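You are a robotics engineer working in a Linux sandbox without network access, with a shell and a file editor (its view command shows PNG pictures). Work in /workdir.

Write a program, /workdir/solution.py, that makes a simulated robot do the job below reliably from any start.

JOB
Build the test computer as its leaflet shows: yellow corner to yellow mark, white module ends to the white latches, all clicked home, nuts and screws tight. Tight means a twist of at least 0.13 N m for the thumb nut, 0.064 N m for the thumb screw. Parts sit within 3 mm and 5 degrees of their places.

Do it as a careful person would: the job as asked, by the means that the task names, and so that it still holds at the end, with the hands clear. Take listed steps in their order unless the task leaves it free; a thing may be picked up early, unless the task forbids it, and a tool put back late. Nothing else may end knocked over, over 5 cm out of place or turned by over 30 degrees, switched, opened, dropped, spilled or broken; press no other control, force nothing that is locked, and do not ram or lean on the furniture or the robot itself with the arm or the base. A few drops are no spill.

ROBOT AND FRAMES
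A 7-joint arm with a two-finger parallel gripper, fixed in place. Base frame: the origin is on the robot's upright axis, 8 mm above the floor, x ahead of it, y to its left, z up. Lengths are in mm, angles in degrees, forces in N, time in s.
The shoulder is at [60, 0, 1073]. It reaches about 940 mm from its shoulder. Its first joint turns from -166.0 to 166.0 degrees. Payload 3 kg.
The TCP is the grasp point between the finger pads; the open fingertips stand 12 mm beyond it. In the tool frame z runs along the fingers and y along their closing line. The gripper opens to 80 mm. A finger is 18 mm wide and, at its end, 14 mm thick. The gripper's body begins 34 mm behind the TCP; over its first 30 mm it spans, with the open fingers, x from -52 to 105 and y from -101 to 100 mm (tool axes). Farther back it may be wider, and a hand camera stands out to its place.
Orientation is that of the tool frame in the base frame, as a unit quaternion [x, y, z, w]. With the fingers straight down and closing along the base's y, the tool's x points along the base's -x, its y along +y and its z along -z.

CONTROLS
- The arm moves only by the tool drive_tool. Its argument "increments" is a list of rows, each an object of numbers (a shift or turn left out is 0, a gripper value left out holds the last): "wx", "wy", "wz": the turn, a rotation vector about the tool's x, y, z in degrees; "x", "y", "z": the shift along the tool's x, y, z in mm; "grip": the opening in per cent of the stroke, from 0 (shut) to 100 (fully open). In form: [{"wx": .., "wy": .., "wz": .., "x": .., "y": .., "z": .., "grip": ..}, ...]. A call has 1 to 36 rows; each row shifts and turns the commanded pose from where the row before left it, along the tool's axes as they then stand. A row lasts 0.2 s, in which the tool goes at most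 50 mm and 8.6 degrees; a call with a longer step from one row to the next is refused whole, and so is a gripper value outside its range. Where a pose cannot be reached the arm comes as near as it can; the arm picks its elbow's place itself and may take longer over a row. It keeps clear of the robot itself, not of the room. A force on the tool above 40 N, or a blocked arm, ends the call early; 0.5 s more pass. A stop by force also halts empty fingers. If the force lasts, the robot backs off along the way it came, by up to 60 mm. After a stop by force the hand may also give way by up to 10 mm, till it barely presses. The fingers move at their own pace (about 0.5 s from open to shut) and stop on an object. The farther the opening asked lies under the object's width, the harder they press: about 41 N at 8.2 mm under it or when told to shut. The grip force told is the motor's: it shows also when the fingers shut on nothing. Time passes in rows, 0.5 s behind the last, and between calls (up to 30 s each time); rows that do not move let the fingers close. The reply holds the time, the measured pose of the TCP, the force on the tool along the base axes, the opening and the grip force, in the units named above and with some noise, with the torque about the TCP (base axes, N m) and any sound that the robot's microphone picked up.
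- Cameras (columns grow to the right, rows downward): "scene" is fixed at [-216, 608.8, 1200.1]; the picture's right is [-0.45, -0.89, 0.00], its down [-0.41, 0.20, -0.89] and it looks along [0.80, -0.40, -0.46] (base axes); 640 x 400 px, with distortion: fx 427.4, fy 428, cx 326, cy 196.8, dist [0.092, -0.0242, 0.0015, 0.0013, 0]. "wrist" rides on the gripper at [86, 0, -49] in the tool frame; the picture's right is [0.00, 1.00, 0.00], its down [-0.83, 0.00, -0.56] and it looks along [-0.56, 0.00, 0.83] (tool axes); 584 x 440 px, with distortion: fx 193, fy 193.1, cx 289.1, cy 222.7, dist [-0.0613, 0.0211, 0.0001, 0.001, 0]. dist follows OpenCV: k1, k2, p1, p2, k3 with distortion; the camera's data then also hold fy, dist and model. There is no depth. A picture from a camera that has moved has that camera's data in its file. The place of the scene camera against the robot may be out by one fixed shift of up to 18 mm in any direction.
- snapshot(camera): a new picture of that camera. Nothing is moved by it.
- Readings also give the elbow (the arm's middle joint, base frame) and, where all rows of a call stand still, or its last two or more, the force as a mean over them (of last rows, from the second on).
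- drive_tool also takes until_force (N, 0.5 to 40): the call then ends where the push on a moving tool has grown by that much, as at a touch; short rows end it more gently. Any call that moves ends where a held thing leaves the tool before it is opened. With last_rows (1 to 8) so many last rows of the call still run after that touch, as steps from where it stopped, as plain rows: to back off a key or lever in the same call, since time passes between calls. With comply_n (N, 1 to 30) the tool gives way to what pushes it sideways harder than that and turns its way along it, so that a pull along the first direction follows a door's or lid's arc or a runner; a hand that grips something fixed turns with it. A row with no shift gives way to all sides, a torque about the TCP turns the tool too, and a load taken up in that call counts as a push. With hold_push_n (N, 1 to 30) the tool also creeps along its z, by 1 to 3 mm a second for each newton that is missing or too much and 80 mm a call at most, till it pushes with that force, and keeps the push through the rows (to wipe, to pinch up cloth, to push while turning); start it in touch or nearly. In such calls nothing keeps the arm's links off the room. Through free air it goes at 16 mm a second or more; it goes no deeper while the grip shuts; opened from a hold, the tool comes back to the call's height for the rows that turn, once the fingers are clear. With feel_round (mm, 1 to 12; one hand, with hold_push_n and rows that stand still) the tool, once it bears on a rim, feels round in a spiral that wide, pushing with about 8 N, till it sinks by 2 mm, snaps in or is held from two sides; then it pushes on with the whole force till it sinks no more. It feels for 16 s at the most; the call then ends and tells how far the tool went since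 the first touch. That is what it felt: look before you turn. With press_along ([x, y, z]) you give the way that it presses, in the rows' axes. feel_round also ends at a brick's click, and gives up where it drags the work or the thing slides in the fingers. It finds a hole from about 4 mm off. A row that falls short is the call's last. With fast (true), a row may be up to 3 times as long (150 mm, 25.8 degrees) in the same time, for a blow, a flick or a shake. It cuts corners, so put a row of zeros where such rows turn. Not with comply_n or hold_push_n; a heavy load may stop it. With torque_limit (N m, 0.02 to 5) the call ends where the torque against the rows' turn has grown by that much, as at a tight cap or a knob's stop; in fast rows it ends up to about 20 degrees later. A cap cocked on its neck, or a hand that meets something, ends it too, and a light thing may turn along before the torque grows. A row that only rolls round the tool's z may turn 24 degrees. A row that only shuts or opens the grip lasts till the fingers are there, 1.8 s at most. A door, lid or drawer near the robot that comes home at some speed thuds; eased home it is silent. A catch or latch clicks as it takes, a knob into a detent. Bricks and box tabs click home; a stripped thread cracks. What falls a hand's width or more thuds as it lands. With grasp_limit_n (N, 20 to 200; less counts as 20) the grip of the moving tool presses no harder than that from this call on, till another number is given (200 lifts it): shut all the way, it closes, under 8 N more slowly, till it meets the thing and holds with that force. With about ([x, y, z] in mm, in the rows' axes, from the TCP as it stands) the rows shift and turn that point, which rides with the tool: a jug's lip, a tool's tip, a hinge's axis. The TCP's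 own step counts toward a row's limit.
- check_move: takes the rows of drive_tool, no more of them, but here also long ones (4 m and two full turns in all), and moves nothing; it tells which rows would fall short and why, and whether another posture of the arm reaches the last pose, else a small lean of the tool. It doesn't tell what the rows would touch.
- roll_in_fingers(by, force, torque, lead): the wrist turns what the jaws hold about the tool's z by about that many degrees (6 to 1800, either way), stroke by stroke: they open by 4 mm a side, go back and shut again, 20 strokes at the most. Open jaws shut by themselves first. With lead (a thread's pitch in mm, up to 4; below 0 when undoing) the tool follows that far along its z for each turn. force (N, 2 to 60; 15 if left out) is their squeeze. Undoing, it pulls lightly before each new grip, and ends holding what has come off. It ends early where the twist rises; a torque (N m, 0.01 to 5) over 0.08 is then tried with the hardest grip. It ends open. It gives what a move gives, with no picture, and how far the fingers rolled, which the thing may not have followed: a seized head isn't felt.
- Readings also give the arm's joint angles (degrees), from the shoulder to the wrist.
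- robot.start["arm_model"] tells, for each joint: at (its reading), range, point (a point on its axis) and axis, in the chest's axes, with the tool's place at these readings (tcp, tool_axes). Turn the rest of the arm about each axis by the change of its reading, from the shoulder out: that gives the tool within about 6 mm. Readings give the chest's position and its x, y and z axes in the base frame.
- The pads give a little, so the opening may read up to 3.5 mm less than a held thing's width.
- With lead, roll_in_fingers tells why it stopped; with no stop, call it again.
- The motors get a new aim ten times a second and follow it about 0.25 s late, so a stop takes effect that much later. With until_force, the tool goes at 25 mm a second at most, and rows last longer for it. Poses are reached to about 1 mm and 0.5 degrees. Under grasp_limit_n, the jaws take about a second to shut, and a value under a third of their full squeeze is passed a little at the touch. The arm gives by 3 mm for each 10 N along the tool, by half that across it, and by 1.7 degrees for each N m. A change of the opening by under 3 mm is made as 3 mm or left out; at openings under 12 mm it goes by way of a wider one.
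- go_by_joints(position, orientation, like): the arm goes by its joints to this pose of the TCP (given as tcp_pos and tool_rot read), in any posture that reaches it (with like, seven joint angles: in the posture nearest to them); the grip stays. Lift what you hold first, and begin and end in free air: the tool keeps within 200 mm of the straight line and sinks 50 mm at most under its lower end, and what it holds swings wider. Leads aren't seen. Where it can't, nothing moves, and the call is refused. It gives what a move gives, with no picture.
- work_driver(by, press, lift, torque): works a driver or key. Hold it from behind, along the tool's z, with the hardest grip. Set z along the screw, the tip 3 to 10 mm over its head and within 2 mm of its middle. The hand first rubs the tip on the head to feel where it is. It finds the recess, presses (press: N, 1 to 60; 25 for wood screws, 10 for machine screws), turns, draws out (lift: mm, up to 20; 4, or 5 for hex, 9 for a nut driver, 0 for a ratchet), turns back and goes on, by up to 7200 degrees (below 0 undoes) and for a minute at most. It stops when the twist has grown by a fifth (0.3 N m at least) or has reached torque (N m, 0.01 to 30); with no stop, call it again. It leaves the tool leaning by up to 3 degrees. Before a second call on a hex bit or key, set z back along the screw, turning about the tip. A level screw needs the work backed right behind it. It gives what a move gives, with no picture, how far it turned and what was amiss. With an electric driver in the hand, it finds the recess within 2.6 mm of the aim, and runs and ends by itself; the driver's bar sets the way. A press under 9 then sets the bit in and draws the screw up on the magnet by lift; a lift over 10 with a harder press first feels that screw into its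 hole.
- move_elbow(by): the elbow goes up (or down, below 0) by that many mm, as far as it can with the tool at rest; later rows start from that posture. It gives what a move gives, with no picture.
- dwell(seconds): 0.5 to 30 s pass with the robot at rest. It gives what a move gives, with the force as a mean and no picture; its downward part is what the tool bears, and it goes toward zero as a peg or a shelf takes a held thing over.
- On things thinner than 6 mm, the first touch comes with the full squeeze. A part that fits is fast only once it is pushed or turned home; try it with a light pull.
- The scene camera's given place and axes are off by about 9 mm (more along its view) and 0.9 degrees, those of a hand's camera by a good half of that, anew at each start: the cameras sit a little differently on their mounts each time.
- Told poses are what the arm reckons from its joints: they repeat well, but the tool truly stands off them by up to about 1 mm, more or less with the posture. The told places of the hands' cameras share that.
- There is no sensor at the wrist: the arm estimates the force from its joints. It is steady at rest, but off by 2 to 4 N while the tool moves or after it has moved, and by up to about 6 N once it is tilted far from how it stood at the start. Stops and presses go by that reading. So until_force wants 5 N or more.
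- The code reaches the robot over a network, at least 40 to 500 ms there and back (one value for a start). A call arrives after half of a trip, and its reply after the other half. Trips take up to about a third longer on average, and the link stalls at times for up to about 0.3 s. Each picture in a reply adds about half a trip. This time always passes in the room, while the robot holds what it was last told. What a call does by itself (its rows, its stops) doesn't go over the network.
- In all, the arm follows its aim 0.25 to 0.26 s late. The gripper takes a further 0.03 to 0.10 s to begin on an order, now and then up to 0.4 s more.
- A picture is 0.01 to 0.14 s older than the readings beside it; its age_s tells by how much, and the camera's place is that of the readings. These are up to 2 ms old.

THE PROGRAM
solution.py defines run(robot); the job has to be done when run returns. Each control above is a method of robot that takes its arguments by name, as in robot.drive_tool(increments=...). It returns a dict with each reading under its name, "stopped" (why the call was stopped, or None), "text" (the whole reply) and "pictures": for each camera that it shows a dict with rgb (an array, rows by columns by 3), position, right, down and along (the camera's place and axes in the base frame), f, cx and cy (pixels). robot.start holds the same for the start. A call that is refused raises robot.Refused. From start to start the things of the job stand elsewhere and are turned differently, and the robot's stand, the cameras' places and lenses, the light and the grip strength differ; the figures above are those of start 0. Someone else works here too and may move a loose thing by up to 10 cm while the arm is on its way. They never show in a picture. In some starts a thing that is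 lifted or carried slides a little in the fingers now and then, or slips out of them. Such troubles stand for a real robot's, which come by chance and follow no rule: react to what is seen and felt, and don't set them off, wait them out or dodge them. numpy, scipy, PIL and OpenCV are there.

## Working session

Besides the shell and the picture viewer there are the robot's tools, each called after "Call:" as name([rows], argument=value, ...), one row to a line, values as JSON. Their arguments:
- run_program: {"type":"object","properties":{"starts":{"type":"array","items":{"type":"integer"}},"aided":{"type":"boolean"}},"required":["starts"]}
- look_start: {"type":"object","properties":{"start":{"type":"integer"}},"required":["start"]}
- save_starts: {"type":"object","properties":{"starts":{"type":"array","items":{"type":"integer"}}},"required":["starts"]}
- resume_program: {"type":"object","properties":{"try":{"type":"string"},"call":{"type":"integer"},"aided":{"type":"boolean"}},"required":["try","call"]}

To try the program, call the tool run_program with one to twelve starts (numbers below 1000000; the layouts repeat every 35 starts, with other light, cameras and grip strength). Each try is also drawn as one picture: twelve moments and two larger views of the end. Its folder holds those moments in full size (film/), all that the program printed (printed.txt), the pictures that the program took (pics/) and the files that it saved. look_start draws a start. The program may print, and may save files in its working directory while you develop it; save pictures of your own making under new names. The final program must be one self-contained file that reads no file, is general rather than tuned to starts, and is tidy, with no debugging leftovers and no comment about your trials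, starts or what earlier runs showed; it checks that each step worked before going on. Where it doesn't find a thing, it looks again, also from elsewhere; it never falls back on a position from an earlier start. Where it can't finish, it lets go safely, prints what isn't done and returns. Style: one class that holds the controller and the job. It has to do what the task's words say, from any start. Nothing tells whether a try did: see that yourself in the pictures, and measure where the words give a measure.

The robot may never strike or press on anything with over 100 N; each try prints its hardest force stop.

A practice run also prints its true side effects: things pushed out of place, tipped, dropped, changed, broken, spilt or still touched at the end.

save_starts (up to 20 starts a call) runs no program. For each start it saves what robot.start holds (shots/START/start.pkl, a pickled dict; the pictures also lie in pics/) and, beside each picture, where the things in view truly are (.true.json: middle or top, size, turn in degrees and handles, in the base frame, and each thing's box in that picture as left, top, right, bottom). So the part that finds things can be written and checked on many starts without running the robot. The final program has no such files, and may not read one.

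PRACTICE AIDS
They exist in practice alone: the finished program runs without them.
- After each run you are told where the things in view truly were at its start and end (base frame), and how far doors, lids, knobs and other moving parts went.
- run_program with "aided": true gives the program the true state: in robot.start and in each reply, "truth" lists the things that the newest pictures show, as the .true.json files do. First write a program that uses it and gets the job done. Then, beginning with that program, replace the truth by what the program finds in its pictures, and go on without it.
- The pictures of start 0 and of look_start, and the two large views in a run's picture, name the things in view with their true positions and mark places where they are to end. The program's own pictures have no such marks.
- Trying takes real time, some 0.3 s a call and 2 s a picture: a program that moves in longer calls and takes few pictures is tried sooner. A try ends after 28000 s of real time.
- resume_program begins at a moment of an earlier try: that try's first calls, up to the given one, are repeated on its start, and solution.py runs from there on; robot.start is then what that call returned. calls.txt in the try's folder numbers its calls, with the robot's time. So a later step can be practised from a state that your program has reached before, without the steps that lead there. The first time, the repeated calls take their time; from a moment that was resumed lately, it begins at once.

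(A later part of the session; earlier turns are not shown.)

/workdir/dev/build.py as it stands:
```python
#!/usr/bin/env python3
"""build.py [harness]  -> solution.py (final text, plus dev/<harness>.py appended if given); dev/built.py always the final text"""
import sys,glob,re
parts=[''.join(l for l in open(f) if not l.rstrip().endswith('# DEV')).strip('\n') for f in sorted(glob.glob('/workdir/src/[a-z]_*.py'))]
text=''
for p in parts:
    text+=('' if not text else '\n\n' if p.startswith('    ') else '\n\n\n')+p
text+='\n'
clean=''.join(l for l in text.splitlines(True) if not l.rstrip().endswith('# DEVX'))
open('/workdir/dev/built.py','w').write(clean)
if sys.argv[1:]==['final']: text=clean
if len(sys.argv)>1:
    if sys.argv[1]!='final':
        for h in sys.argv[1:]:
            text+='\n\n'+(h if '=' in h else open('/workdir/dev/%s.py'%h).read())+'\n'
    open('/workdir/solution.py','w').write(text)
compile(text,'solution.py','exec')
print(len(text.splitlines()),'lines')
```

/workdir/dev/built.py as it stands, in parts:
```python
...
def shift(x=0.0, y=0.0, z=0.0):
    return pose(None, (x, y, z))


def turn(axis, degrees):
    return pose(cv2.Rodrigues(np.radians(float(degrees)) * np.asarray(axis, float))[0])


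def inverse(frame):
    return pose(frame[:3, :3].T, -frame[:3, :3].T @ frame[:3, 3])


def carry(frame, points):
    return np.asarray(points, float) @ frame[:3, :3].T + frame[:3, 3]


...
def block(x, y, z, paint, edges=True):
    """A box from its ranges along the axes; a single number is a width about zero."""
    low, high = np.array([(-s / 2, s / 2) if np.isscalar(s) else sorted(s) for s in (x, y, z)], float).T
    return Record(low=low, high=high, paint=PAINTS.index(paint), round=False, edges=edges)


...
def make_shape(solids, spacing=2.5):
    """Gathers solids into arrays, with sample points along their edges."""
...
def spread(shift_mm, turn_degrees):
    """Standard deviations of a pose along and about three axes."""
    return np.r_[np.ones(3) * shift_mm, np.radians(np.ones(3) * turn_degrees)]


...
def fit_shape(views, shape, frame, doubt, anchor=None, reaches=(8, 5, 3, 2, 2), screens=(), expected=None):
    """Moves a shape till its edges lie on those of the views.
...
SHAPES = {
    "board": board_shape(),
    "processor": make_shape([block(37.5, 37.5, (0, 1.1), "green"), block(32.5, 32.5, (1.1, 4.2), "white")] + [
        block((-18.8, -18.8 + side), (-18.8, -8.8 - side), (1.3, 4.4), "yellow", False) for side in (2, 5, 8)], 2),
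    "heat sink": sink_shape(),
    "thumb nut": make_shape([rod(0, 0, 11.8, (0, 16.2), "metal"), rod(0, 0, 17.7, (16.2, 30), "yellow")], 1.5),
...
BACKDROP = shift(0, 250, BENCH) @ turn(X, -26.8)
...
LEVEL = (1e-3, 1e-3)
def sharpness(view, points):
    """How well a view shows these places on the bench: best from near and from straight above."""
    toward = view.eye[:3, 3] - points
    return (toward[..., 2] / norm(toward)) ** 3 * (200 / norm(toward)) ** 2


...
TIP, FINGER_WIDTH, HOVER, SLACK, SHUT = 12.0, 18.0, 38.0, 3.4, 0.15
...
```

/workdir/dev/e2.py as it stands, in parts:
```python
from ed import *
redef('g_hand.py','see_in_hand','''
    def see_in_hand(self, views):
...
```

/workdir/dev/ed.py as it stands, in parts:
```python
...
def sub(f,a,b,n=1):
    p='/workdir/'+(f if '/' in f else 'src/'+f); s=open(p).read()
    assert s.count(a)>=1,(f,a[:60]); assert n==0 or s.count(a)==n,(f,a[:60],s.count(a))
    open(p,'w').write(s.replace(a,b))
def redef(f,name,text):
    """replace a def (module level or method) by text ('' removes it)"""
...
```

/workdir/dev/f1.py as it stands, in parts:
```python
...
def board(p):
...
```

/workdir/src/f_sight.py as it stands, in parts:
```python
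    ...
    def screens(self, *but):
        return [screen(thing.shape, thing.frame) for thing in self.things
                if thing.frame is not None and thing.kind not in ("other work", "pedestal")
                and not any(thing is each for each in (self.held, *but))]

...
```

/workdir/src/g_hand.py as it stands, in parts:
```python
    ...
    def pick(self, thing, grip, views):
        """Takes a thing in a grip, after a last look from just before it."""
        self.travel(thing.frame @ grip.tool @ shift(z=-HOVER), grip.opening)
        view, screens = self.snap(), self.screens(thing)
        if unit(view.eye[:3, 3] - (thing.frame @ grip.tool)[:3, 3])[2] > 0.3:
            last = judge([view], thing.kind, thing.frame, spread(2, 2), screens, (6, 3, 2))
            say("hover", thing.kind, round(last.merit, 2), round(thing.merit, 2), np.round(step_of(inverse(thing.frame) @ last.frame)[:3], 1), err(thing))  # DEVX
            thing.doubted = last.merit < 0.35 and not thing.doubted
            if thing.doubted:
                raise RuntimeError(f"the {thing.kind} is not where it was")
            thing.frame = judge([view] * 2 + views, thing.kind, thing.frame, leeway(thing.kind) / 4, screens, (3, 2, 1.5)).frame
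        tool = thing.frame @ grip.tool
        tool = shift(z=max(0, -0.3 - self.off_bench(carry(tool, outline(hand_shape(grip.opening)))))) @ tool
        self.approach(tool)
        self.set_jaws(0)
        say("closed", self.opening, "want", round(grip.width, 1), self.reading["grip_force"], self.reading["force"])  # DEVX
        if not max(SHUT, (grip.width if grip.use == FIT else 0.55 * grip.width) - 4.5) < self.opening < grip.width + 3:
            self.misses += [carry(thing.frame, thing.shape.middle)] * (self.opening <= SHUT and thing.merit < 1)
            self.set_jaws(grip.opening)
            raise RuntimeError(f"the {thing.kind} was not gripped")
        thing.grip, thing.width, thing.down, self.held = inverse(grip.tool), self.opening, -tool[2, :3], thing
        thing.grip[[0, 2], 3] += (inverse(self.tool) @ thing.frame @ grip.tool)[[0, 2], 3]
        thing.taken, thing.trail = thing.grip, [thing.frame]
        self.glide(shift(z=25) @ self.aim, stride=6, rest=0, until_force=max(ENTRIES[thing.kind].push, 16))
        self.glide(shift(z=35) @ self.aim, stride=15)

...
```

```bash
cd /workdir && cat src/f_sight.py
```

```text
    # ------------------------------------------------------------ seeing

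    def prepare(self, picture, on_hand=True):
        """A picture as a view, with the camera's true place and the parts that the hand hides."""
        view = make_view(picture)
        if on_hand:
            view.eye, view.tool = view.told @ self.mount_error, view.told @ inverse(self.mount)
            view.gains = view.gains if self.gains is None else self.gains
            key = round(self.opening), *np.round(self.mount_error[:3, 3], 1)
            if key not in self.covers:
                ahead = [solid for solid in hand_shape(self.opening).solids if solid.high[0] < 60]
                self.covers[key] = cover_of(view, make_shape(ahead), view.tool)
            view.cover = self.covers[key]
        elif self.scene:
            view.eye, view.gains = self.scene.eye, self.scene.gains
            view.cover = cover_of(view, hand_shape(self.opening), self.tool)
        return view

    def snap(self, camera="wrist"):
        return self.prepare(self.robot.snapshot(camera=camera)["pictures"][camera], camera == "wrist")

    def viewpoint(self, target, way, distance, leans=(0, -20, -38, 20), rolls=range(-195, 110, 15), ideal=22):
        """The nearest tool pose whose camera sees the target from the given side, well clear of the fingers."""
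        bearing = heading(target - self.shoulder)
        now = to_polar(self.shoulder, self.aim, self.reading["joint angles"])[5]
        homeward = unit(self.shoulder + 250 * Z - target)
        options = []
        for lean, roll, (share, farther) in itertools.product(
                leans, rolls, ((0, 1), (0, 1.2), (0, 1.45), (0.3, 1.2), (0.5, 1.6), (0.7, 2.2))):
            toward = unit((1 - share) * unit(np.asarray(way, float)) + share * homeward)
            tool = from_polar(self.shoulder, (bearing, 0, 0, 0, lean, roll))
            tool[:3, 3] = target + toward * distance * farther - tool[:3, :3] @ self.mount[:3, 3]
            right, down, along = -toward @ (tool @ self.mount)[:3, :3]
            above, aside = np.degrees(np.arctan2([-down, abs(right)], along))
            if -12 < above < 37 and aside < 35 and self.lowest(tool, 80) > self.bench + 85:
                cost = abs(roll - now) + 2 * abs(above - ideal) + 1.5 * aside + 500 * share + 300 * farther
                options.append((cost, len(options), tool))
        least, best = np.inf, None
        for cost, _, tool in sorted(options):
            found = cost < least and self.posture(tool)
            cost += 5 * max(found.strain - 15, 0) if found else np.inf
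            if cost < least and all(map(self.reachable, (tool, shift(*-12 * homeward) @ tool))) and self.free(tool, 80) > 15:
                least, best = cost, tool
        return best

    def look(self, target, way=Z, distance=150.0, **wishes):
        tool = self.viewpoint(np.asarray(target, float), way, distance, **wishes)
        if tool is None:
            return []
        self.travel(tool, None if self.held else 80)
        return [self.snap()]

    def spot_board(self, views):
        """The likeliest pose of the board, which faces the robot, in these views."""
        guesses = []
        for view in views:
            for pixel in blobs(cv2.blur(likeness(colours(view, all_pixels(view, 1)), "teal"), (13, 13)) > 0.2, 300)[:3]:
                for drop in range(190, 440, 25):
                    place = on_level(view, pixel, self.shoulder[2] - drop)
                    if norm(place[:2] - self.shoulder[:2]) < 800:
                        guesses += [shift(*place) @ turn(Z, heading(place) - yaw) for yaw in range(15, 166, 10)]
        found = search_shape(views, SHAPES["board"], guesses, spread(15, (0, 0, 6)), rounds=14) if guesses else []
        return found[0] if found and found[0].share > 0.1 else None

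    def set_board(self, frame):
        """Takes a pose for the board, and for what is known to stand round it."""
        self.board, self.bench, self.things = frame, frame[2, 3] + BENCH, []
        self.add("board", frame).fitted = True
        self.add("backdrop", frame @ BACKDROP)

    def white_balance(self, views):
        """Takes the bench round the board for grey."""
        ring = [(x, y, BENCH) for x in range(-200, 201, 10) for y in range(-200, 220, 10) if y < -145 or y > 190]
        greys = []
        for view in views:
            points = carry(self.board, ring)
            points = points[in_sight(view, points, [screen(SHAPES["board"], self.board)], 3.0)]
            greys.append(sample(view.image, project(view, points))[:, :3])
        for view in views:
            view.gains = np.float32(0.55 / np.median(np.vstack(greys), axis=0))
        return views[0].gains

    def find_board(self):
        """Finds the board, and on it the true place of the hand's camera."""
        height = self.tool[2, 3]
        views = [self.prepare(self.robot.start["pictures"][name], name == "wrist") for name in ("scene", "wrist")]
        for bearing in (None, 30, -20, 75, -65):
            if bearing is not None:
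                self.travel(from_polar(self.shoulder, (bearing, 430, height, 0, 0, 0)))
                views = [self.snap()]
            found = self.spot_board(views)
            self.bench, self.things = height - 300, []
            if found is None:
                continue
            place = found.frame[:3, 3] - self.shoulder
            views = views[-1:]
            for inward, roll in ((110, 0), (0, -35)):
                self.travel(from_polar(self.shoulder, (heading(place), norm(place[:2]) - inward,
                                                       min(height, found.frame[2, 3] + 240), 0, 0, roll)))
                views.append(self.snap())
            self.set_board(found.frame)
            self.gains = self.white_balance(views)
            found = self.spot_board(views)
            if found is not None and found.share > 0.35 and self.calibrate(views[1:], found.frame):
                return
        raise RuntimeError("the board was not found")

    def calibrate(self, views, frame):
        """Looks at the board from all round; tells whether the pictures agree."""
        shape = SHAPES["board"]
        self.set_board(fit_shape(views[-1:], shape, frame, spread(20, (0.01, 0.01, 5)), reaches=(10, 7, 5, 3, 2))[0])
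        score = 0.0
        for roll, way in ((-80, (0.1, -0.1, 1)), (-110, (-0.5, -0.3, 1)), (-180, (0, -0.25, 1)), (-170, (0, 0.35, 1)),
                          (0, (0, -0.55, 1)), (10, (0, 0.1, 1)), (85, (0.1, -0.3, 1))):
            views += self.look(self.board[:3, 3], self.board[:3, :3] @ way, 215, rolls=(roll,), ideal=12)
            frame, self.mount_error, score = fit_mount(views, shape, self.board, self.mount_error, (12, 8, 5, 3))
            self.set_board(frame)
        self.gains = self.white_balance(views)
        frame, self.mount_error, score = fit_mount(views, shape, self.board, self.mount_error, (3, 2, 1.5))
        self.set_board(frame)
        self.views = views
        return score > 0.15

    def calibrate_scene(self):
        """Finds the true place of the scene camera from the board in its first picture."""
        view = make_view(self.robot.start["pictures"]["scene"])
        self.white_balance([view])
        frame = search_shape([view], SHAPES["board"], [self.board], spread(12, 0.1), rounds=14)[0].frame
        frame, score = fit_shape([view], SHAPES["board"], frame, spread(10, 0.9), reaches=(6, 4, 3, 2, 1.5))
        view.eye = self.board @ inverse(frame) @ view.eye
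        self.scene = view if score > 0.15 else None
        say("scene", round(score, 2), fmt(inverse(self.board) @ frame))  # DEVX

    def follow_board(self, views):
        """Checks in fresh views that the board is where it was; if not, all that is fitted has gone with it."""
        frame, _ = fit_shape(views, SHAPES["board"], self.board, spread((4, 4, 0.01), (*LEVEL, 1.5)),
                             reaches=(8, 5, 3, 2), screens=self.screens(self.things[0]))
        distance, angle = apart(frame, self.board)
        if distance > 0.8 or angle > 0.3:
            say("BOARD MOVED", fmt(inverse(self.board) @ frame))  # DEVX
            for thing in self.things:
                thing.frame = frame @ inverse(self.board) @ thing.frame if thing.fitted else thing.frame
            self.board = frame

    def survey(self, *more):
        """Pictures of the whole work area round the board, and of more places."""
        views = []
        for x, y in ((-100, -160), (-250, -120), (-400, -110), (-420, 60), (-330, 200), (-205, 60), (-120, 190),
                     (110, 190), (290, 170), (430, 120), (410, -70), (230, -110), *more):
            views += self.look(carry(self.board, (x, y, BENCH)), Z, 230, ideal=5, rolls=range(-30, 31, 15)) or self.look(
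                carry(self.board, (x, y, BENCH)), Z, 230)
        return views

    def add(self, kind, frame=None):
        self.things.append(Record(kind=kind, shape=SHAPES[kind], frame=frame, merit=0.0, fitted=False, askew=False,
                                  doubted=False, tight=False, place=None, mishaps=0, trail=[]))
        return self.things[-1]

    def screens(self, *but):
        return [screen(thing.shape, thing.frame) for thing in self.things
                if thing.frame is not None and thing.kind not in ("other work", "pedestal")
                and not any(thing is each for each in (self.held, *but))]

    def masked(self, view, thing):
        """A view without the pixels at which other things look like this one."""
        paint, cover = TRAITS[thing.kind].paint, view.cover.copy()
        for other in self.screens(thing):
            solids = [solid for solid in other.shape.solids if PAINTS[solid.paint] in [paint] + LOOKALIKES.get(paint, [])]
            if solids:
                cover[cover_of(view, make_shape(solids, 100), inverse(other.back), 2.0) < 1e5] = 0
        return Record(**{**vars(view), "cover": cover})

    def credit(self, thing, frame, wedged):
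        """How far to trust a pose: the thing needs room there, and must not be just another of its kind."""
        kind, shape, middle = thing.kind, thing.shape, carry(frame, [thing.shape.middle])
        mates = [other for other in self.things if other is thing or {kind, other.kind} in NESTED]
        room = 0.0 if wedged else self.room(shape, frame, 1.0, mates)
        room = min(room, 2 + carry(frame, outline(shape))[:, 2].min() - self.bench + 5 * (kind in CARD_SLOTS))
        if any(distance_to(shape, carry(inverse(other.frame), middle))[0] < 1.5
               for other in self.things if other.kind == kind and other is not thing and other.frame is not None):
            return 0.0
        misses = sum(norm(middle[0] - place) < 15 for place in self.misses)
        return 0.7 ** misses * (ramp(room, -5, 6) if thing.askew else room > -min(3.0, 0.3 * shape.size.min()))

    def sightings(self, thing, views, near=None, within=170):
        """Poses that the views suggest for a thing, anywhere on the bench or near a place; the likeliest first."""
        kind, screens = thing.kind, self.screens(thing)

        def rated(found, askew, wedged=False):
            found.merit *= self.credit(thing, found.frame, wedged) * (0.85 if askew else 1)
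            return found

        for frame in self.hunches(thing):
            if near is not None and norm(carry(frame, thing.shape.middle) - near) > within:
                continue
            guesses = [(each, thing.askew) for each in [frame] + twins(kind, frame, thing.askew)]
            guesses += [(settled(kind, frame, self.bench), False)] if thing.askew else []
            yield max((rated(judge(views, kind, each, leeway(kind, askew) / 2, screens, (8, 5, 3, 2, 1.5)), askew, askew)
                       for each, askew in guesses), key=lambda each: each.merit)
        xs, ys = np.arange(-550, 520, 3.0), np.arange(-205, 320, 3.0)
        if near is not None:
            x, y, _ = np.clip(carry(inverse(self.board), near), (-550, -205, 0), (520, 320, 0))
            xs, ys = xs[np.abs(xs - x) < within], ys[np.abs(ys - y) < within]
        grid = carry(self.board, np.stack(np.meshgrid(xs, ys, BENCH), axis=-1)[:, :, 0])
        height = 1.3 * carry(TRAITS[kind].rests[0], thing.shape.middle)[2]
        searches = [(rated(find_resting(views, kind, place, self.bench, screens), False)
                     for place in spots(views, kind, grid, [height], screens))]
        if thing.askew:
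            masked = [self.masked(view, thing) for view in views]
            searches.append(rated(find_tumbled(views, masked, kind, place, screens), True)
                            for place in spots(masked, kind, grid, (6, 17, 28, 39, 52, 66), screens))
        for each in itertools.zip_longest(*searches):
            yield from filter(None, each)

    def seek(self, thing, views, near=None, tries=4, within=170):
        """The best of the first few sightings; more are weighed for a thing that may have tumbled."""
        best, more = Record(frame=None, merit=0.0), 4 * bool(thing.trail)
        sightings = itertools.islice(self.sightings(thing, views, near, within), tries + more if views else 0)
        for count, found in enumerate(sightings):
            best = max(best, found, key=lambda each: each.merit)
            if count >= more and best.merit > max(1.0 - 0.1 * (count - more), 0.75):
                break
        return best

    def hunches(self, thing):
        """Poses worth a try: where a thing has lately been, and cards and their rack together."""
        frames = [frame for frame in [thing.frame] + thing.trail if frame is not None]
        for other in self.things:
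            if other.frame is not None and other.kind == "card rack" and thing.kind in RACK_SLOTS:
                frames += [other.frame @ turn(Z, yaw) @ shift(*RACK_SLOTS[thing.kind]) for yaw in (0, 180)]
            if other.frame is not None and other.kind in RACK_SLOTS and thing.kind == "card rack" and other.frame[2, 2] > 0.9:
                level = shift(*other.frame[:2, 3], self.bench) @ turn(Z, heading(other.frame[:, 1]) - 90)
                frames.append(level @ shift(x=-RACK_SLOTS[other.kind][0]))
        return frames

    def find_leaflet(self, views):
        """The pose of the leaflet that leans behind the board."""
        views = sorted(views, key=lambda view: -sharpness(view, (self.board @ BACKDROP)[:3, 3]))[:5]
        views += [self.scene] * (3 if self.scene else 0)

        def best(guesses):
            return max((fit_shape(views, SHAPES["leaflet"], guess, spread((40, 40, 0.5), (*LEVEL, 6)), reaches=(14, 8, 4, 2),
                                  screens=self.screens()[:1]) for guess in guesses), key=lambda fit: fit[1])[0]

        frame = best(self.board @ shift(x, y + 250) @ turn(Z, yaw) @ shift(y=-250) @ BACKDROP
                     for x in (-50, 10, 70) for y in (-45, -15, 15) for yaw in (-5, 5))
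        return best(frame @ shift(x) for x in range(-180, 181, 20))

    def take_stock(self, views):
        """Finds the parts, and what stands round them; what was found first helps with the rest."""
        edge = self.board @ FRONT_EDGE
        self.edge = fit_shape([view for view in views if (inverse(edge) @ view.eye)[1, 3] < 155], SHAPES["bench"], edge,
                              spread((0.01, 20, 0.01), (*LEVEL, 3)), anchor=edge, reaches=(10, 6, 3, 2))[0]
        self.things[1:] = []
        self.add("pedestal", shift(*self.shoulder))
        self.add("flanks", self.board @ BACKDROP)
        self.add("other work", self.board @ shift(z=BENCH))
        self.add("leaflet", self.find_leaflet(views))
        self.add("label feeder", fit_shape(views, SHAPES["label feeder"], self.board @ FEEDER,
                                           spread((5, 5, 0.1), (*LEVEL, 1)), reaches=(6, 3, 2))[0])
        wanted = [self.add(kind) for kind in STOCK]
        for tries, thing in itertools.product((6, 12), wanted):
            if thing.merit < 0.8:
                found = self.seek(thing, views, tries=tries)
                if found.merit > 0.4:
                    thing.frame, thing.merit = found.frame, found.merit
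        for thing in wanted:
            frame = thing.frame
            if thing.merit < (0.8 if thing.kind in GROUPS else 0.5) and thing.kind not in GRIPS and not self.examine(thing):
                if thing.kind in GROUPS:
                    raise LookupError(f"no sight of the {thing.kind}")
                thing.frame = frame
        self.unpack()

    def unpack(self):
        """Tells apart the things that were found together with their stands."""
        for group in [thing for thing in self.things if thing.kind in GROUPS]:
            self.things = [thing for thing in self.things if thing is not group]
            for kind, offset in GROUPS[group.kind]:
                self.add(kind, None if group.frame is None else group.frame @ shift(*offset))

    def close_views(self, place, size):
        """Pictures of a place from above and from two sides."""
        inward = unit(np.r_[(self.shoulder - place)[:2], 0])
        sideward = np.cross(Z, inward)
        views = []
        for way in (Z + 0.1 * inward, Z + 0.6 * sideward + 0.3 * inward, Z - 0.6 * sideward + 0.3 * inward):
            views += self.look(place, way, 120 + 0.25 * size, ideal=15)
        return views

    def leads(self, thing):
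        """Poses at which to look for a thing: where it was, round about there, then all over the bench."""
        last = thing.frame
        if last is not None:
            yield last
            place, thing.askew = carry(last, thing.shape.middle), thing.kind in GRIPS
            found = self.seek(thing, self.close_views(place, 300), place, tries=10)
            if found.merit > 0.3:
                yield found.frame
        for fresh in (False, True) if last is None else (True,):
            if fresh:
                self.views, thing.askew = self.survey((150, 20), (20, -60), (-100, 20)), thing.kind in GRIPS
            found = sorted(itertools.islice(self.sightings(thing, self.views), 24), key=lambda each: -each.merit)
            yield from (each.frame for each in found[:5] if each.merit > 0.15)

    def likelier(self, thing, found, views):
        """The pose found for a thing, or its resting pose on the bench if that fits about as well."""
        if thing.kind in GRIPS and (thing.askew or thing.kind in CARD_SLOTS):
            level = judge(views, thing.kind, settled(thing.kind, found.frame, self.bench),
                          spread((3, 3, 0.3), (*LEVEL, 6)), self.screens(thing))
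            say("level", round(level.merit, 2), np.round(apart(level.frame, found.frame), 1))  # DEVX
            if level.merit > (0.9 if thing.askew else 0.8) * found.merit:
                thing.askew = False
                return level.frame
        return found.frame

    def examine(self, thing):
        """Takes close pictures of a thing and fits its pose; returns the pictures, or none if it is not found."""
        for frame in self.leads(thing):
            for _ in range(3):
                thing.frame, place = frame, carry(frame, thing.shape.middle)
                views = self.close_views(place, thing.shape.size.max())
                found = self.seek(thing, views, place, within=120)
                say("close", thing.kind, round(found.merit, 2), found.frame is not None and fmt(inverse(self.board) @ found.frame))  # DEVX
                if found.merit < 0.6:
                    break
                frame = found.frame
                if norm(carry(frame, thing.shape.middle) - place) < 25:
                    thing.frame, thing.merit, thing.trail = self.likelier(thing, found, views), found.merit, []
                    return views
            thing.frame = None
        return []
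```

```bash
cd /workdir && cat src/f_think.py; cat dev/t64.py; cat dev/ed.py; grep -n -A14 '"leaflet"' src/c_models.py | head -40
```

```text
    # ------------------------------------------------------------ planning

    def setbacks_at(self, tool):
        return sum(np.all(np.less(apart(tool, each), (12, 20))) for each in self.setbacks)

    def strain(self, thing, frame, grip, opening):
        """How awkward it is to have a thing in a grip at a pose; infinite if it cannot be done."""
        tool, hand = frame @ grip.tool, hand_shape(opening)
        scrape, setbacks = max(0.0, 0.3 - self.off_bench(carry(tool, outline(hand)))), self.setbacks_at(tool)
        if scrape > 2 or setbacks > 2:
            return np.inf
        mates = [each for each in self.things if each is thing or (
            grip.use == FIT and thing.kind == "memory module" and (
                each.kind == thing.kind or (each.fitted and each.kind in ("heat sink", "cooler fan"))))]
        room = 10.0
        for back in (0, 15, HOVER):
            room = self.room(hand, tool @ shift(z=-back), room, mates)
            if room < 0.4:
                return np.inf
        before = tool @ shift(z=-HOVER)
        if not all(map(self.reachable, (tool, before, self.cruising(before), self.cruising(shift(z=60) @ tool)))):
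            return np.inf
        return (grip.cost + self.posture(tool).strain + 40 * (1 + tool[2, 2]) + 150 / max(room, 0.8) + 40 * scrape
                + 60 * setbacks)

    def best_move(self, thing, grips, goals):
        """The easiest way to one of the goals in one of the grips; both come with what they cost elsewhere."""
        best = Record(cost=np.inf)
        pairs = sorted(itertools.product(grips, goals), key=lambda pair: pair[0][0] + pair[1][0])
        for (first, grip), (last, goal) in pairs:
            if first + last + 30 >= best.cost:
                break
            cost = first + last + self.strain(thing, goal, grip, grip.width + SLACK)
            if cost < best.cost:
                best = Record(cost=cost, thing=thing, grip=grip, goal=goal, final=False)
        return best

    def picks(self, thing, frame, count, uses=(FIT, MOVE)):
        """The plainest few grips in which a thing can be taken from a pose, with their costs."""
        priced = ((self.strain(thing, frame, grip, grip.opening), grip) for grip in GRIPS[thing.kind] if grip.use in uses)
        return list(itertools.islice((each for each in priced if each[0] < np.inf), count))

    def open_places(self, thing, count):
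        """Places on the bench with room all round, well within reach and not far from a thing."""
        flat = np.array([(x, y, 0) for x in range(-450, 481, 15) for y in range(30, 400, 15)])
        grid = carry(self.edge, flat)
        room = np.min([distance_to(other.shape, carry(inverse(other.frame), grid + 5 * Z))
                       for other in self.things if other is not thing and other.frame is not None], axis=0)
        size = thing.shape.size.max()
        worth = (np.minimum(room, 60 + size / 3) + np.minimum(flat[:, 1], 45 + size / 3)
                 - np.abs(norm((grid - self.shoulder)[:, :2]) - 540) / 6 - norm(grid - thing.frame[:3, 3]) / 12)
        for _ in range(count):
            place = grid[np.argmax(worth)]
            worth[norm(grid - place) < 70] = -np.inf
            yield place

    def stopovers(self, thing):
        """Poses in which a thing can be laid down on its way; at the bench's edge the hand has more room."""
        rests, frames = [rest for rest in RESTS[thing.kind] if rest[2, 2] > -0.9], []
        if on_its_head(thing):
            rests = resting(thing.kind, turn(Y, 115))
        elif ENTRIES[thing.kind].half:
            frames = [self.edge @ shift(x) @ frame for frame in overhanging(thing.kind) for x in range(-510, 481, 30)]
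        elif thing.kind in ("thumb nut", "boot stick"):
            inland, rest = (45, turn(Z, 90) @ rests[1]) if thing.kind in THREADS else (32, rests[0])
            frames = [self.edge @ shift(x, inland) @ turn(Z, yaw) @ rest for x in range(-420, 421, 60) for yaw in range(-60, 61, 20)]
        for place, rest, yaw in itertools.product(self.open_places(thing, 8 // len(rests)), rests, range(0, 360, 20)):
            frame = shift(*place) @ turn(Z, yaw) @ rest
            if carry(inverse(self.edge) @ frame, outline(thing.shape))[:, 1].min() > 15:
                frames.append(frame)
        return [frame for frame in frames if self.room(thing.shape, frame, 15.0, [thing]) > 10]

    def blocked(self, thing, seat):
        """Whether another loose part lies in the way to a seat."""
        return any(gap(thing.shape, seat @ shift(z=height), other.shape, other.frame, 2.0) < 1
                   for other in self.things for height in (0, 10, 25)
                   if other.kind in GRIPS and not other.fitted and other is not thing and other.frame is not None)

    def plan(self, thing, seats):
        """The next move of a thing: to one of its seats, else to a stopover that leads there; or None."""
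        if thing.kind in THREADS and (thing.askew or on_its_head(thing)):
            thing.frame = max((thing.frame @ turn(Z, yaw) for yaw in range(0, 360, 20)),
                              key=lambda frame: sum(1 / cost for cost, _ in self.picks(thing, frame, 3)))
        picks = self.picks(thing, thing.frame, 20, [FIT]) + self.picks(thing, thing.frame, 24, [MOVE])
        if not picks:
            return None
        rise = shift(z=ENTRIES[thing.kind].stop)
        goals, grips = [(0.0, seat @ rise) for seat in seats], [grip for grip in GRIPS[thing.kind] if grip.use == FIT]
        move = self.best_move(thing, [pick for pick in picks if pick[1].use == FIT], goals)
        if move.cost < np.inf:
            move.final, move.goal = True, move.goal @ inverse(rise)
            return move
        for _ in range(2):
            onward = [(self.best_move(thing, [(0.0, grip)], goals).cost, grip) for grip in grips]
            goals = [(self.best_move(thing, onward, [(0.0, settled(thing.kind, frame, self.bench))]).cost
                      + 0.12 * (apart(thing.frame, frame)[0] + apart(frame, seats[0])[0]), frame)
                     for frame in self.stopovers(thing)]
            move = self.best_move(thing, picks, goals)
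            if move.cost < np.inf:
                return move
            grips = [grip for grip in GRIPS[thing.kind][:60] if grip.use != RESCUE]
        return None

    def plan_rescue(self, thing):
        """A move that gets a fallen thing onto the open bench, set down aslant if need be; or None."""
        places = [shift(*place) @ turn(Z, yaw) for place in self.open_places(thing, 4) for yaw in range(0, 360, 20)]
        ledge = [self.edge @ shift(x, 22 + thing.shape.size.max() / 2) @ turn(Z, yaw)
                 for x in range(-480, 481, 40) for yaw in (70, 90, 110)]
        pairs = itertools.product(self.picks(thing, thing.frame, 100, (FIT, MOVE, RESCUE)), tipped(thing.kind))
        for (first, grip), (last, rest) in sorted(pairs, key=lambda pair: pair[0][0] + pair[1][0]):
            rest = turn(Z, -heading((rest @ grip.tool)[:, 2])) @ rest
            hand = carry(rest @ grip.tool, outline(hand_shape(grip.width + SLACK)))
            sunk = hand[hand[:, 2] < -1]
            if np.all(sunk[:, 0] < -40):
                frames = [each @ rest for each in (ledge if len(sunk) else places)]
                move = self.best_move(thing, [(first, grip)],
                                      [(last, each) for each in frames if self.room(thing.shape, each, 25.0, [thing]) > 20])
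                if move.cost < np.inf:
                    return move
        return None

    def stroke(self, thing, tool, opening, push, cost, pressing):
        """A stroke of the fingertips that moves a thing; a cost of 1000 or more tells how far it is from possible."""
        hand, room = hand_shape(opening), 10.0
        tools = [shift(*push * share) @ tool @ shift(z=-rise)
                 for share, rise in ((0, 0), (1, 0), (0.5, 0), (0, 18), (1, 18), (0, HOVER), (1, HOVER))]
        for count, each in enumerate(tools + [shift(z=rise) @ each for each in tools[-2:] for rise in (20, 50)]):
            if not self.posture(each) or self.lowest(each, opening) < self.bench + 1.5:
                return Record(cost=2300 - 20 * count)
            room = self.room(hand, each, room, [thing])
            if room < 1.5 or (count in (0, 3) and gap(hand, each, thing.shape, thing.frame, 2.0) < 1):
                return Record(cost=1300 - 20 * count - 8 * min(room, 1.5))
        cost += self.posture(tool).strain + 300 / room + 200 * self.setbacks_at(tool)
        return Record(cost=cost if all(map(self.reachable, tools[:2])) else 1050, thing=thing, tool=tool,
                      opening=opening, push=push, pressing=pressing, grip=None)

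    def best_push(self, thing, way, length):
        """Seeks the roomiest way to push a thing with a fingertip, else to draw it along under both; or None."""
        side, points = np.cross(Z, way), carry(thing.frame, outline(thing.shape))
        middle = np.r_[points.mean(0)[:2], max(points[:, 2].min(), self.bench)]
        ahead, beside = (points - middle) @ way, (points - middle) @ side

        def placed(yaw, lean, tilt, spans, place):
            tool = turn(Z, heading(way) + yaw) @ DOWNWARD @ turn(Y, lean) @ turn(X, tilt)
            tip = carry(tool, list(itertools.product((-9, 9), spans, (6, TIP))))
            tool[:3, 3] = place - np.r_[tip.mean(0)[:2], tip[:, 2].min()]
            return tool, max((tip - tip.mean(0)) @ way)

        def push(yaw, lean, tilt, aside, opening, height):
            spans = np.copysign(opening / 2 + np.array([0, 14.5]), tilt)
            tool, front = placed(yaw, lean, tilt, spans, middle + side * aside + Z * height)
            met = ahead[(np.abs(beside - aside) < 14) & (points[:, 2] > middle[2] + height - 2)]
            cost = abs(lean) + abs(abs(tilt) - 8) + 30 * abs(np.sin(np.radians(2 * yaw))) + 8 * abs(aside) + 4 * height
            return (self.stroke(thing, shift(*way * (met.min() - front - 5)) @ tool, opening, way * length, cost, False)
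                    if len(met) else Record(cost=3000))

        def draw(yaw, lean, tilt, aside, forward, height):
            above = middle + side * aside + way * forward + 200 * Z
            depth = cast(thing.shape, carry(inverse(thing.frame), above), -thing.frame[2:3, :3])[0][0]
            cost = 2 * (abs(lean) + abs(tilt) + abs(forward - ahead.max() / 3)) + 8 * abs(aside) + 15 * height
            return (self.stroke(thing, placed(yaw, lean, tilt, (-14.5, 14.5), above + Z * (height - depth))[0],
                                0.0, way * length, cost, True) if depth < 200 else Record(cost=3000))

        aside = 3 + 0.25 * np.ptp(beside)
        bounds = (-45, 315), (-50, 50), (-45, 45), (-aside, aside)
        manners = (push, (3, 80), (2, 2 + 0.55 * np.ptp(points[:, 2]))), (draw, (ahead.min() / 2, ahead.max()), (1, 9))
        for seed, (manner, *more) in itertools.product(range(2), manners):
            best = manner(*optimize.differential_evolution(lambda values: manner(*values).cost, (*bounds, *more),
                                                           maxiter=40, popsize=12, polish=False, seed=seed).x)
            if best.cost < 700:
                return best
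        return None

    def plan_shove(self, thing):
        """A push that brings a thing toward a place where it can be gripped well, or None."""
        needed = min(self.room(thing.shape, thing.frame, 4.0, [thing]), 1.0) - 2
        enough = len(self.picks(thing, thing.frame, 100, [RESCUE])) + 4
        inland = min(35, carry(inverse(self.edge) @ thing.frame, thing.shape.middle)[1])

        @functools.cache
        def passable(x, y):
            frame = shift(x, y) @ thing.frame
            return (carry(inverse(self.edge) @ frame, thing.shape.middle)[1] > inland
                    and self.room(thing.shape, frame, 4.0, [thing]) > needed)

        @functools.cache
        def handy(x, y):
            frame = shift(x, y) @ thing.frame
            level = settled(thing.kind, frame, self.bench)
            if apart(frame, level)[1] < 50 and self.room(thing.shape, level, 4.0, [thing]) > 0:
                frame = level
            return len(self.picks(thing, frame, 4)) == 4 or len(self.picks(thing, frame, enough, [RESCUE])) == enough

        ways = {yaw: turn(Z, yaw)[:3, :3] @ self.board[:3, 0] for yaw in range(0, 360, 15)}
        yaws = sorted(ways, key=lambda yaw: ways[yaw] @ (thing.frame[:3, 3] - self.shoulder))
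        legs = itertools.product(range(40, 241, 40), [(0, 0), *itertools.product((40, 80), (-45, 45, -90, 90))])
        for (first, (second, bend)), yaw in itertools.product(sorted(legs, key=lambda leg: leg[0] + 3 * leg[1][0]), yaws[:]):
            track = [(ways[yaw] * min(gone, first) + ways[(yaw + bend) % 360] * max(gone - first, 0))[:2]
                     for gone in range(8, first + second + 1, 8)]
            grain = 20 if second else 1
            if yaw in yaws and all(passable(*each.round()) for each in track) and handy(*(track[-1] / grain).round() * grain):
                push = self.best_push(thing, ways[yaw], 46)
                if push:
                    return push
                yaws.remove(yaw)
        return None
from t15 import *
import json,re
def first(r,last):
    f=open(f'/workdir/runs/{r}/shots.pkl','rb'); out=[]
    while 1:
        s=pickle.load(f)
        if s['n']>last: return out
        out.append(s)
def with_scene(b,r):
    p=json.load(open(f'/workdir/runs/{r}/pics/000_scene.json')); p['rgb']=cv2.imread(f'/workdir/runs/{r}/pics/000_scene.png')[...,::-1].copy()
    v=make_view(p)
    if b.scene: v.eye,v.gains=b.scene.eye,b.scene.gains; b.scene=v
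def survey_of(r):
    n=int(re.search(r'# (\d+) t=\d+ STOCK',open(f'/workdir/runs/{r}/log.txt').read()).group(1))
    b=builder(r,0); b.held=None; vs=[view(b,s) for s in first(r,min(n,66)) if s['cam']=='wrist']; with_scene(b,r); return b,vs
def job(k):
    r=FULL[k]; b,vs=survey_of(r); old=[t for t in b.things if t.kind=='leaflet'][0].frame
    t0=time.time(); F=b.find_leaflet(vs)
    return draw(b.scene,make_shape(SHAPES['leaflet'].solids[:1],10),F,150) if b.scene else np.zeros((150,150,3),np.uint8),'%d %s'%(k,np.round((inverse(old)@F)[:2,3]).astype(int)),F
if __name__=='__main__':
    R=Pool(2).map(job,sorted(FULL)); sheet([r[0] for r in R],9,labels=[r[1] for r in R]); pickle.dump({k:r[2] for k,r in zip(sorted(FULL),R)},open('leaflets.pkl','wb'))
import re
def sub(f,a,b,n=1):
    p='/workdir/'+(f if '/' in f else 'src/'+f); s=open(p).read()
    assert s.count(a)>=1,(f,a[:60]); assert n==0 or s.count(a)==n,(f,a[:60],s.count(a))
    open(p,'w').write(s.replace(a,b))
def redef(f,name,text):
    """replace a def (module level or method) by text ('' removes it)"""
    p='/workdir/'+(f if '/' in f else 'src/'+f); L=open(p).read().split('\n')
    k=[i for i,l in enumerate(L) if re.match(r'(    )?def %s\('%name,l)]; assert len(k)==1,(f,name,k); i=k[0]
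    ind=len(L[i])-len(L[i].lstrip()); j=i+1
    while j<len(L) and (not L[j].strip() or len(L[j])-len(L[j].lstrip())>ind): j+=1
    e=j
    while not L[e-1].strip(): e-=1
    L[i:(e if text else j)]=text.strip('\n').split('\n') if text else []
    open(p,'w').write('\n'.join(L).rstrip('\n')+'\n')
92:    "leaflet": make_shape([block(420, (0, 1.4), (0, 297), "white"), block(410, (1.4, 90), (5, 290), "any", False)], 10),
93-    "bench": make_shape([block((x, x + 200), (0, 700), (-0.5, 0), "any") for x in range(-600, 600, 200)], 8),
94-    "backdrop": make_shape([block(1800, (0, 100), (0, 300), "any", False)], 25),
95-    "flanks": make_shape([block((side * 490, side * 1100), (0, 100), (0, 300), "any", False) for side in (-1, 1)], 25),
96-    "other work": make_shape([block(x, y, (0, top), "any", False) for x, y, top in (
97-        ((492, 540), (92, 175), 20), ((525, 540), (-170, -95), 32), ((540, 1100), (-195, 400), 45),
98-        ((-570, -1100), (-195, 400), 55))], 25),
99-    "pedestal": make_shape([block((-330, 110), 510, (-600, -320), "any", False),
100-                            rod(0, 0, 250, (-330, 80), "any", False), rod(-260, 190, 110, (-330, 600), "any", False)], 25),
101-    "joint": make_shape([rod(0, 0, 150, 130, "any", False)], 60),
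102-}
103-BACKDROP = shift(0, 250, BENCH) @ turn(X, -26.8)
104-FRONT_EDGE = shift(0, -195, BENCH)
105-FEEDER = shift(-470, 76, BENCH)
106-CRUISE = 115.0
```

```bash
cd /workdir && sed -n '/^def fit_shape/,/^def fit_mount/p' src/b_vision.py; sed -n '/^def agreement/,/^def /p' src/b_vision.py; sed -n '/^def search_shape/,/^def /p' src/b_vision.py; grep -n "PAINTS\|LOOKALIKES" src/*.py | head; sed -n '/^def likeness/,/^def /p' src/b_vision.py
```

```text
def fit_shape(views, shape, frame, doubt, anchor=None, reaches=(8, 5, 3, 2, 2), screens=(), expected=None):
    """Moves a shape till its edges lie on those of the views.

    doubt tells how far it may move from the expected pose, along and about the anchor's axes.
    Returns the pose and a score from 0 to 1.
    """
    expected = frame if expected is None else expected
    anchor = pose(None, carry(expected, shape.middle)) if anchor is None else anchor
    local = inverse(expected) @ anchor
    score = 0.0
    for reach in reaches:
        found = [match_edges(view, visible_edges(view, shape, frame, screens), reach) for view in views]
        rows = np.vstack([edge_rows(view, frame, each) for view, each in zip(views, found)]) @ adjoint(local)
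        step, score = solve_edges(found, rows, reach, doubt, step_of(inverse(anchor) @ frame @ local))
        frame = frame @ local @ nudge(step) @ inverse(local)
    return frame, score


def skin(shape, spacing):
    """Points on the outer faces of a shape, with their normals, paints and areas."""
    rows = []
    for solid in shape.solids:
        size, middle = solid.high - solid.low, (solid.high + solid.low) / 2
        counts = np.maximum(np.round(size / spacing), 1).astype(int)
        lines = [solid.low[k] + size[k] * (np.arange(counts[k]) + 0.5) / counts[k] for k in range(3)]
        for axis, side in itertools.product((2,) if solid.round else range(3), (-1, 1)):
            level = [middle[axis] + side * size[axis] / 2]
            area = np.prod(np.delete(size / counts, axis))
            rows += [(*point, *(side * np.eye(3)[axis]), solid.paint, area)
                     for point in itertools.product(*lines[:axis], level, *lines[axis + 1:])
                     if not solid.round or norm(point[:2] - middle[:2]) < size[0] / 2]
        around = max(6, 3 * counts[0]) if solid.round else 0
        for angle in np.linspace(0, 2 * np.pi, around, endpoint=False):
            out = np.array([np.cos(angle), np.sin(angle)])
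            rows += [(*(middle[:2] + out * size[0] / 2), z, *out, 0, solid.paint,
                      np.pi * size[0] * size[2] / around / counts[2]) for z in lines[2]]
    rows = np.array(rows)
    rows = rows[distance_to(shape, rows[:, :3] + 0.03 * rows[:, 3:6]) > 0.01]
    return Record(points=rows[:, :3], normals=rows[:, 3:6], paint=rows[:, 6].astype(int), area=rows[:, 7])


def distance_to(shape, points):
    """Signed distances of points, given in the shape's frame, from its surface."""
    half = (shape.high - shape.low) / 2
    off = np.abs(points[:, None] - (shape.high + shape.low) / 2)
    over = off - half
    over[:, shape.round, 0] = norm(off[:, shape.round, :2]) - half[shape.round, 0]
    over[:, shape.round, 1] = -1e3
    return (norm(np.maximum(over, 0)) + np.minimum(over.max(2), 0)).min(1)


def outline(shape):
    """Points along all edges of a shape."""
    if not hasattr(shape, "outline"):
        points = []
        for solid in shape.solids:
            size, middle = solid.high - solid.low, (solid.high + solid.low) / 2
            lines = [np.linspace(solid.low[k], solid.high[k], int(size[k] / shape.spacing) + 2) for k in range(3)]
            if solid.round:
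                points += [(*(middle[:2] + size[0] / 2 * np.array([np.cos(angle), np.sin(angle)])), z)
                           for angle in np.arange(12) * np.pi / 6 for z in (*lines[2][:-1:3], solid.high[2])]
            else:
                ends = list(zip(solid.low, solid.high))
                for axis in range(3):
                    points += itertools.product(*ends[:axis], lines[axis], *ends[axis + 1:])
        shape.outline = np.unique(np.round(points, 1), axis=0)
    return shape.outline


def gap(first, first_frame, second, second_frame, limit):
    """The distance between two shapes, or the limit if that is less."""
    reach = (norm(first.size) + norm(second.size)) / 2
    if norm(carry(first_frame, first.middle) - carry(second_frame, second.middle)) < reach + limit:
        relative = inverse(first_frame) @ second_frame
        for shape, other, frame in ((first, second, relative), (second, first, inverse(relative))):
            points = carry(frame, outline(other))
            near = np.all(np.abs(points - shape.middle) < shape.size / 2 + limit, axis=1)
            if near.any():
                limit = min(limit, distance_to(shape, points[near]).min())
    return limit


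def blobs(mask, least):
    """The middles of a mask's connected regions, the largest first."""
    _, _, stats, middles = cv2.connectedComponentsWithStats(mask.astype(np.uint8))
    areas = stats[:, cv2.CC_STAT_AREA]
    return [middles[k] for k in 1 + np.argsort(-areas[1:]) if areas[k] >= least]


def fit_mount(views, shape, frame, error, reaches):
def agreement(views, shape, frames, screens=()):
    """For each of many poses, how well the views show the shape's paints there: in all, and from -1 to 1."""
    paints = patches(shape).paint
    total, count = np.zeros(len(frames)), np.zeros(len(frames))
    for view in views:
        pixels, shown = exposed(view, shape, frames, screens)
        for paint in np.unique(paints):
            rows, columns = np.nonzero((paints == paint) & (shown > 0))
            votes = evidence(colours(view, pixels[rows, columns]), PAINTS[paint]) * shown[rows, columns]
            total += np.bincount(rows, votes, len(frames))
        count += shown.sum(1)
    return total, total / np.maximum(count, 1e-6)


def search_shape(views, shape, frames, doubt, rounds=9, keep=4):
def search_shape(views, shape, frames, doubt, rounds=9, keep=4):
    """Improves the best of many guessed poses by random steps; returns them with their agreement."""
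    chance = np.random.default_rng(0)
    frames = np.array(frames)
    totals = np.concatenate([agreement(views, shape, frames[k:k + 200])[0] for k in range(0, len(frames), 200)])
    leaders = []
    for frame in frames[np.argsort(-totals)[:150]]:
        if len(leaders) < keep and all(apart(frame, other)[1] > 35 or apart(frame, other)[0] > 40
                                       for other in leaders):
            leaders.append(frame)
    found = []
    for frame in leaders:
        for scale in np.geomspace(1, 0.12, rounds):
            steps = chance.normal(size=(48, 6)) * doubt * scale
            steps[0] = 0
            middle = pose(None, carry(frame, shape.middle))
            tried = middle @ np.array([nudge(step) for step in steps]) @ inverse(middle) @ frame
            best = np.argsort(-agreement(views, shape, tried)[0])[:5]
            frame = middle @ nudge(np.average(steps[best], 0, (6, 4, 3, 2, 1))) @ inverse(middle) @ frame
        total, share = agreement(views, shape, frame[None])
        found.append(Record(frame=frame, total=total[0], share=share[0]))
    return sorted(found, key=lambda each: -each.total)
src/b_vision.py:8:PAINTS = list(HUES) + ["nickel", "white", "black", "metal", "fins", "any"]
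src/b_vision.py:9:BEYOND = len(PAINTS)
src/b_vision.py:77:    return Record(low=low, high=high, paint=PAINTS.index(paint), round=False, edges=edges)
src/b_vision.py:217:    warm = np.any(edges.paints == PAINTS.index("nickel"), axis=0) & ~edges.crease
src/b_vision.py:224:            fits[side, rows] = 0.12 + 0.88 * likeness(colour[:, rows, near], PAINTS[paint])
src/b_vision.py:227:                fits[side, rows] = 1 - 0.6 * likeness(colour[:, rows, near], PAINTS[paint])
src/b_vision.py:420:            votes = evidence(colours(view, pixels[rows, columns]), PAINTS[paint]) * shown[rows, columns]
src/d_finding.py:43:LOOKALIKES = {"nickel": GREYS, "fins": GREYS + ["black"], "any": GREYS + list(HUES)[1:], "copper": ["orange"], "orange": ["copper"]}
src/f_sight.py:168:            solids = [solid for solid in other.shape.solids if PAINTS[solid.paint] in [paint] + LOOKALIKES.get(paint, [])]
def likeness(colour, paint):
    """From 0 to 1, how much colours look like a paint."""
    hue, strength, light, _ = colour
    if paint in HUES:
        low, high, weakest, strongest = HUES[paint]
        off = np.abs(hue - (low + high) / 2 % 360)
        return (ramp(np.minimum(off, 360 - off), (high - low) / 2, -8) * ramp(strength, weakest, 0.14)
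                * ramp(strength, strongest, -0.14) * ramp(light * strength, 0.03, 0.03))
    if paint == "nickel":
        return ramp(strength, 0.26, -0.16) * ramp(light, 0.17, 0.14)
    if paint == "white":
        return ramp(strength, 0.3, -0.2) * ramp(light, 0.33, 0.25)
    if paint == "black":
        return ramp(light, 0.42, -0.2) * ramp(light * strength, 0.1, -0.08)
    if paint in ("metal", "fins"):
        return 0.4 + 0.6 * ramp(strength, 0.3, -0.25)
    return np.full_like(hue, 0.8)


def showing(colour, paint):
```

```bash
cd /workdir/dev && export OMP_NUM_THREADS=1 OPENBLAS_NUM_THREADS=1 && cat > e4.py <<'EOF'
from ed import *
sub('g_hand.py','''            self.misses += [carry(thing.frame, thing.shape.middle)] * (self.opening <= SHUT and thing.merit < 1)
''','''            if self.opening <= SHUT and thing.merit < 1:
                self.misses.append(carry(thing.frame, thing.shape.middle))
''')
redef('f_sight.py','find_leaflet','''
    def find_leaflet(self, views):
        """The pose of the leaflet that leans behind the board."""
        views = sorted(views, key=lambda view: -sharpness(view, (self.board @ BACKDROP)[:3, 3]))[:5]
        views += [self.scene] * (2 if self.scene else 0)

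        def best(guesses, doubt):
            return max((fit_shape(views, SHAPES["leaflet"], guess, doubt, reaches=(14, 8, 4, 2), screens=self.screens()[:1])
                        for guess in guesses), key=lambda fit: fit[1])[0]

        frame = best((self.board @ shift(x, y + 250) @ turn(Z, yaw) @ shift(y=-250) @ BACKDROP
                      for x in (-50, 10, 70) for y in (-45, -15, 15) for yaw in (-6, 0, 6)), spread((40, 40, 0.5), (*LEVEL, 6)))
        return best((frame @ shift(x - (inverse(self.board) @ frame)[0, 3]) for x in range(-120, 121, 15)),
                    spread((15, 5, 0.5), (*LEVEL, 1)))
''')
EOF
python3 e4.py; cd ..; python3 dev/build.py; grep -n '\] \* (' src/*.py | head -20; cd dev; time python3 t64.py
```

```text
2354 lines
src/b_vision.py:211:    sideways = (edges.normal[:, ::-1] * (0.7, -0.7))[:, None]
src/b_vision.py:297:        lines = [solid.low[k] + size[k] * (np.arange(counts[k]) + 0.5) / counts[k] for k in range(3)]
src/b_vision.py:389:        shape.patches = faces = skin(shape, np.sqrt(sides[2] * (sides[1] + sides[0]) / 130))
src/d_grips.py:95:            back = short * head * unit(grip.tool[:3, 2] * (0, 1, 1)) + X * abs(skew) / 3
src/d_grips.py:157:    options = [(400, resting(kind, ON_HEAD)[0])] * (kind in ("processor", "heat sink", "cooler fan"))
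src/f_sight.py:239:        views += [self.scene] * (2 if self.scene else 0)
src/g_hand.py:122:        closing = unit((inverse(goal) @ self.aim)[:3, 1] * (1, 1, 0))
real	0m50.959s
user	1m20.712s
sys	0m0.761s
```

View /workdir/v/a.png

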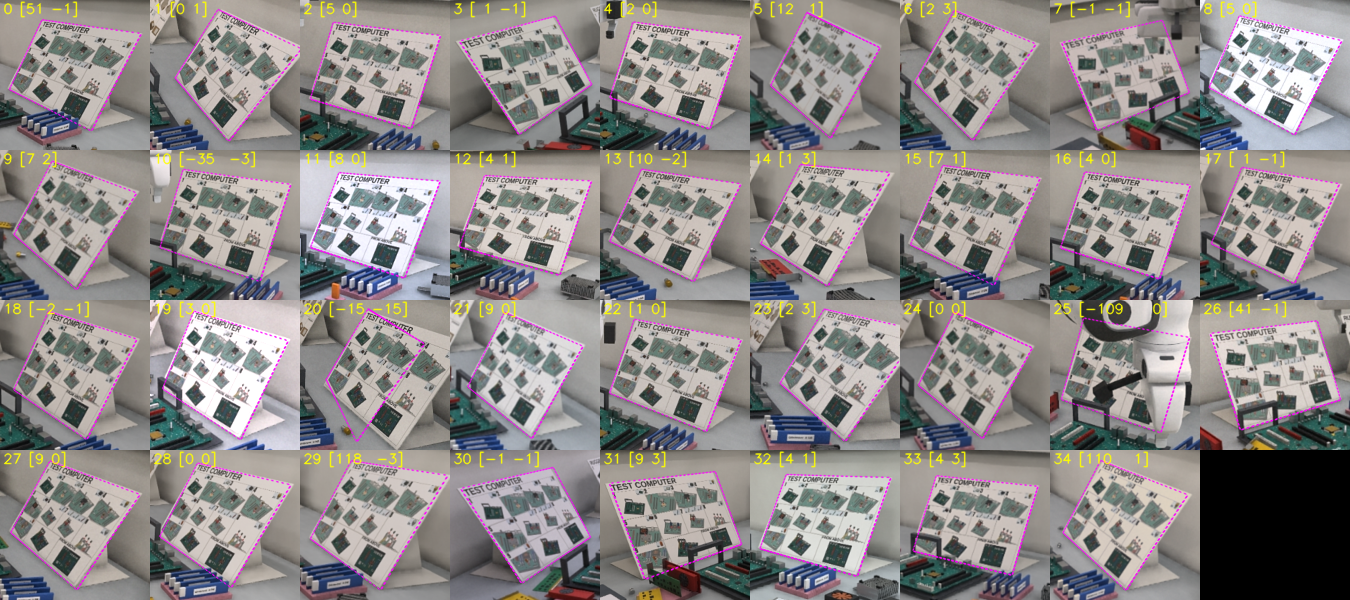

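```bash
cd /workdir/dev && export OMP_NUM_THREADS=1 OPENBLAS_NUM_THREADS=1 && cat > e4.py <<'EOF'
from ed import *
sub('c_models.py','''    "leaflet": make_shape([block(420, (0, 1.4), (0, 297), "white"), block(410, (1.4, 90), (5, 290), "any", False)], 10),''',
'''    "leaflet": make_shape([block(420, (0, 1.4), (0, 297), "white"), block(410, (1.4, 90), (5, 290), "any", False),
                           block((82, 163), (-0.3, 0), (12, 81), "teal")], 10),''')
EOF
python3 e4.py; cd ..; python3 dev/build.py; cd dev; time python3 t64.py
```

```text
2355 lines
real	1m0.671s
user	1m37.312s
sys	0m0.745s
```

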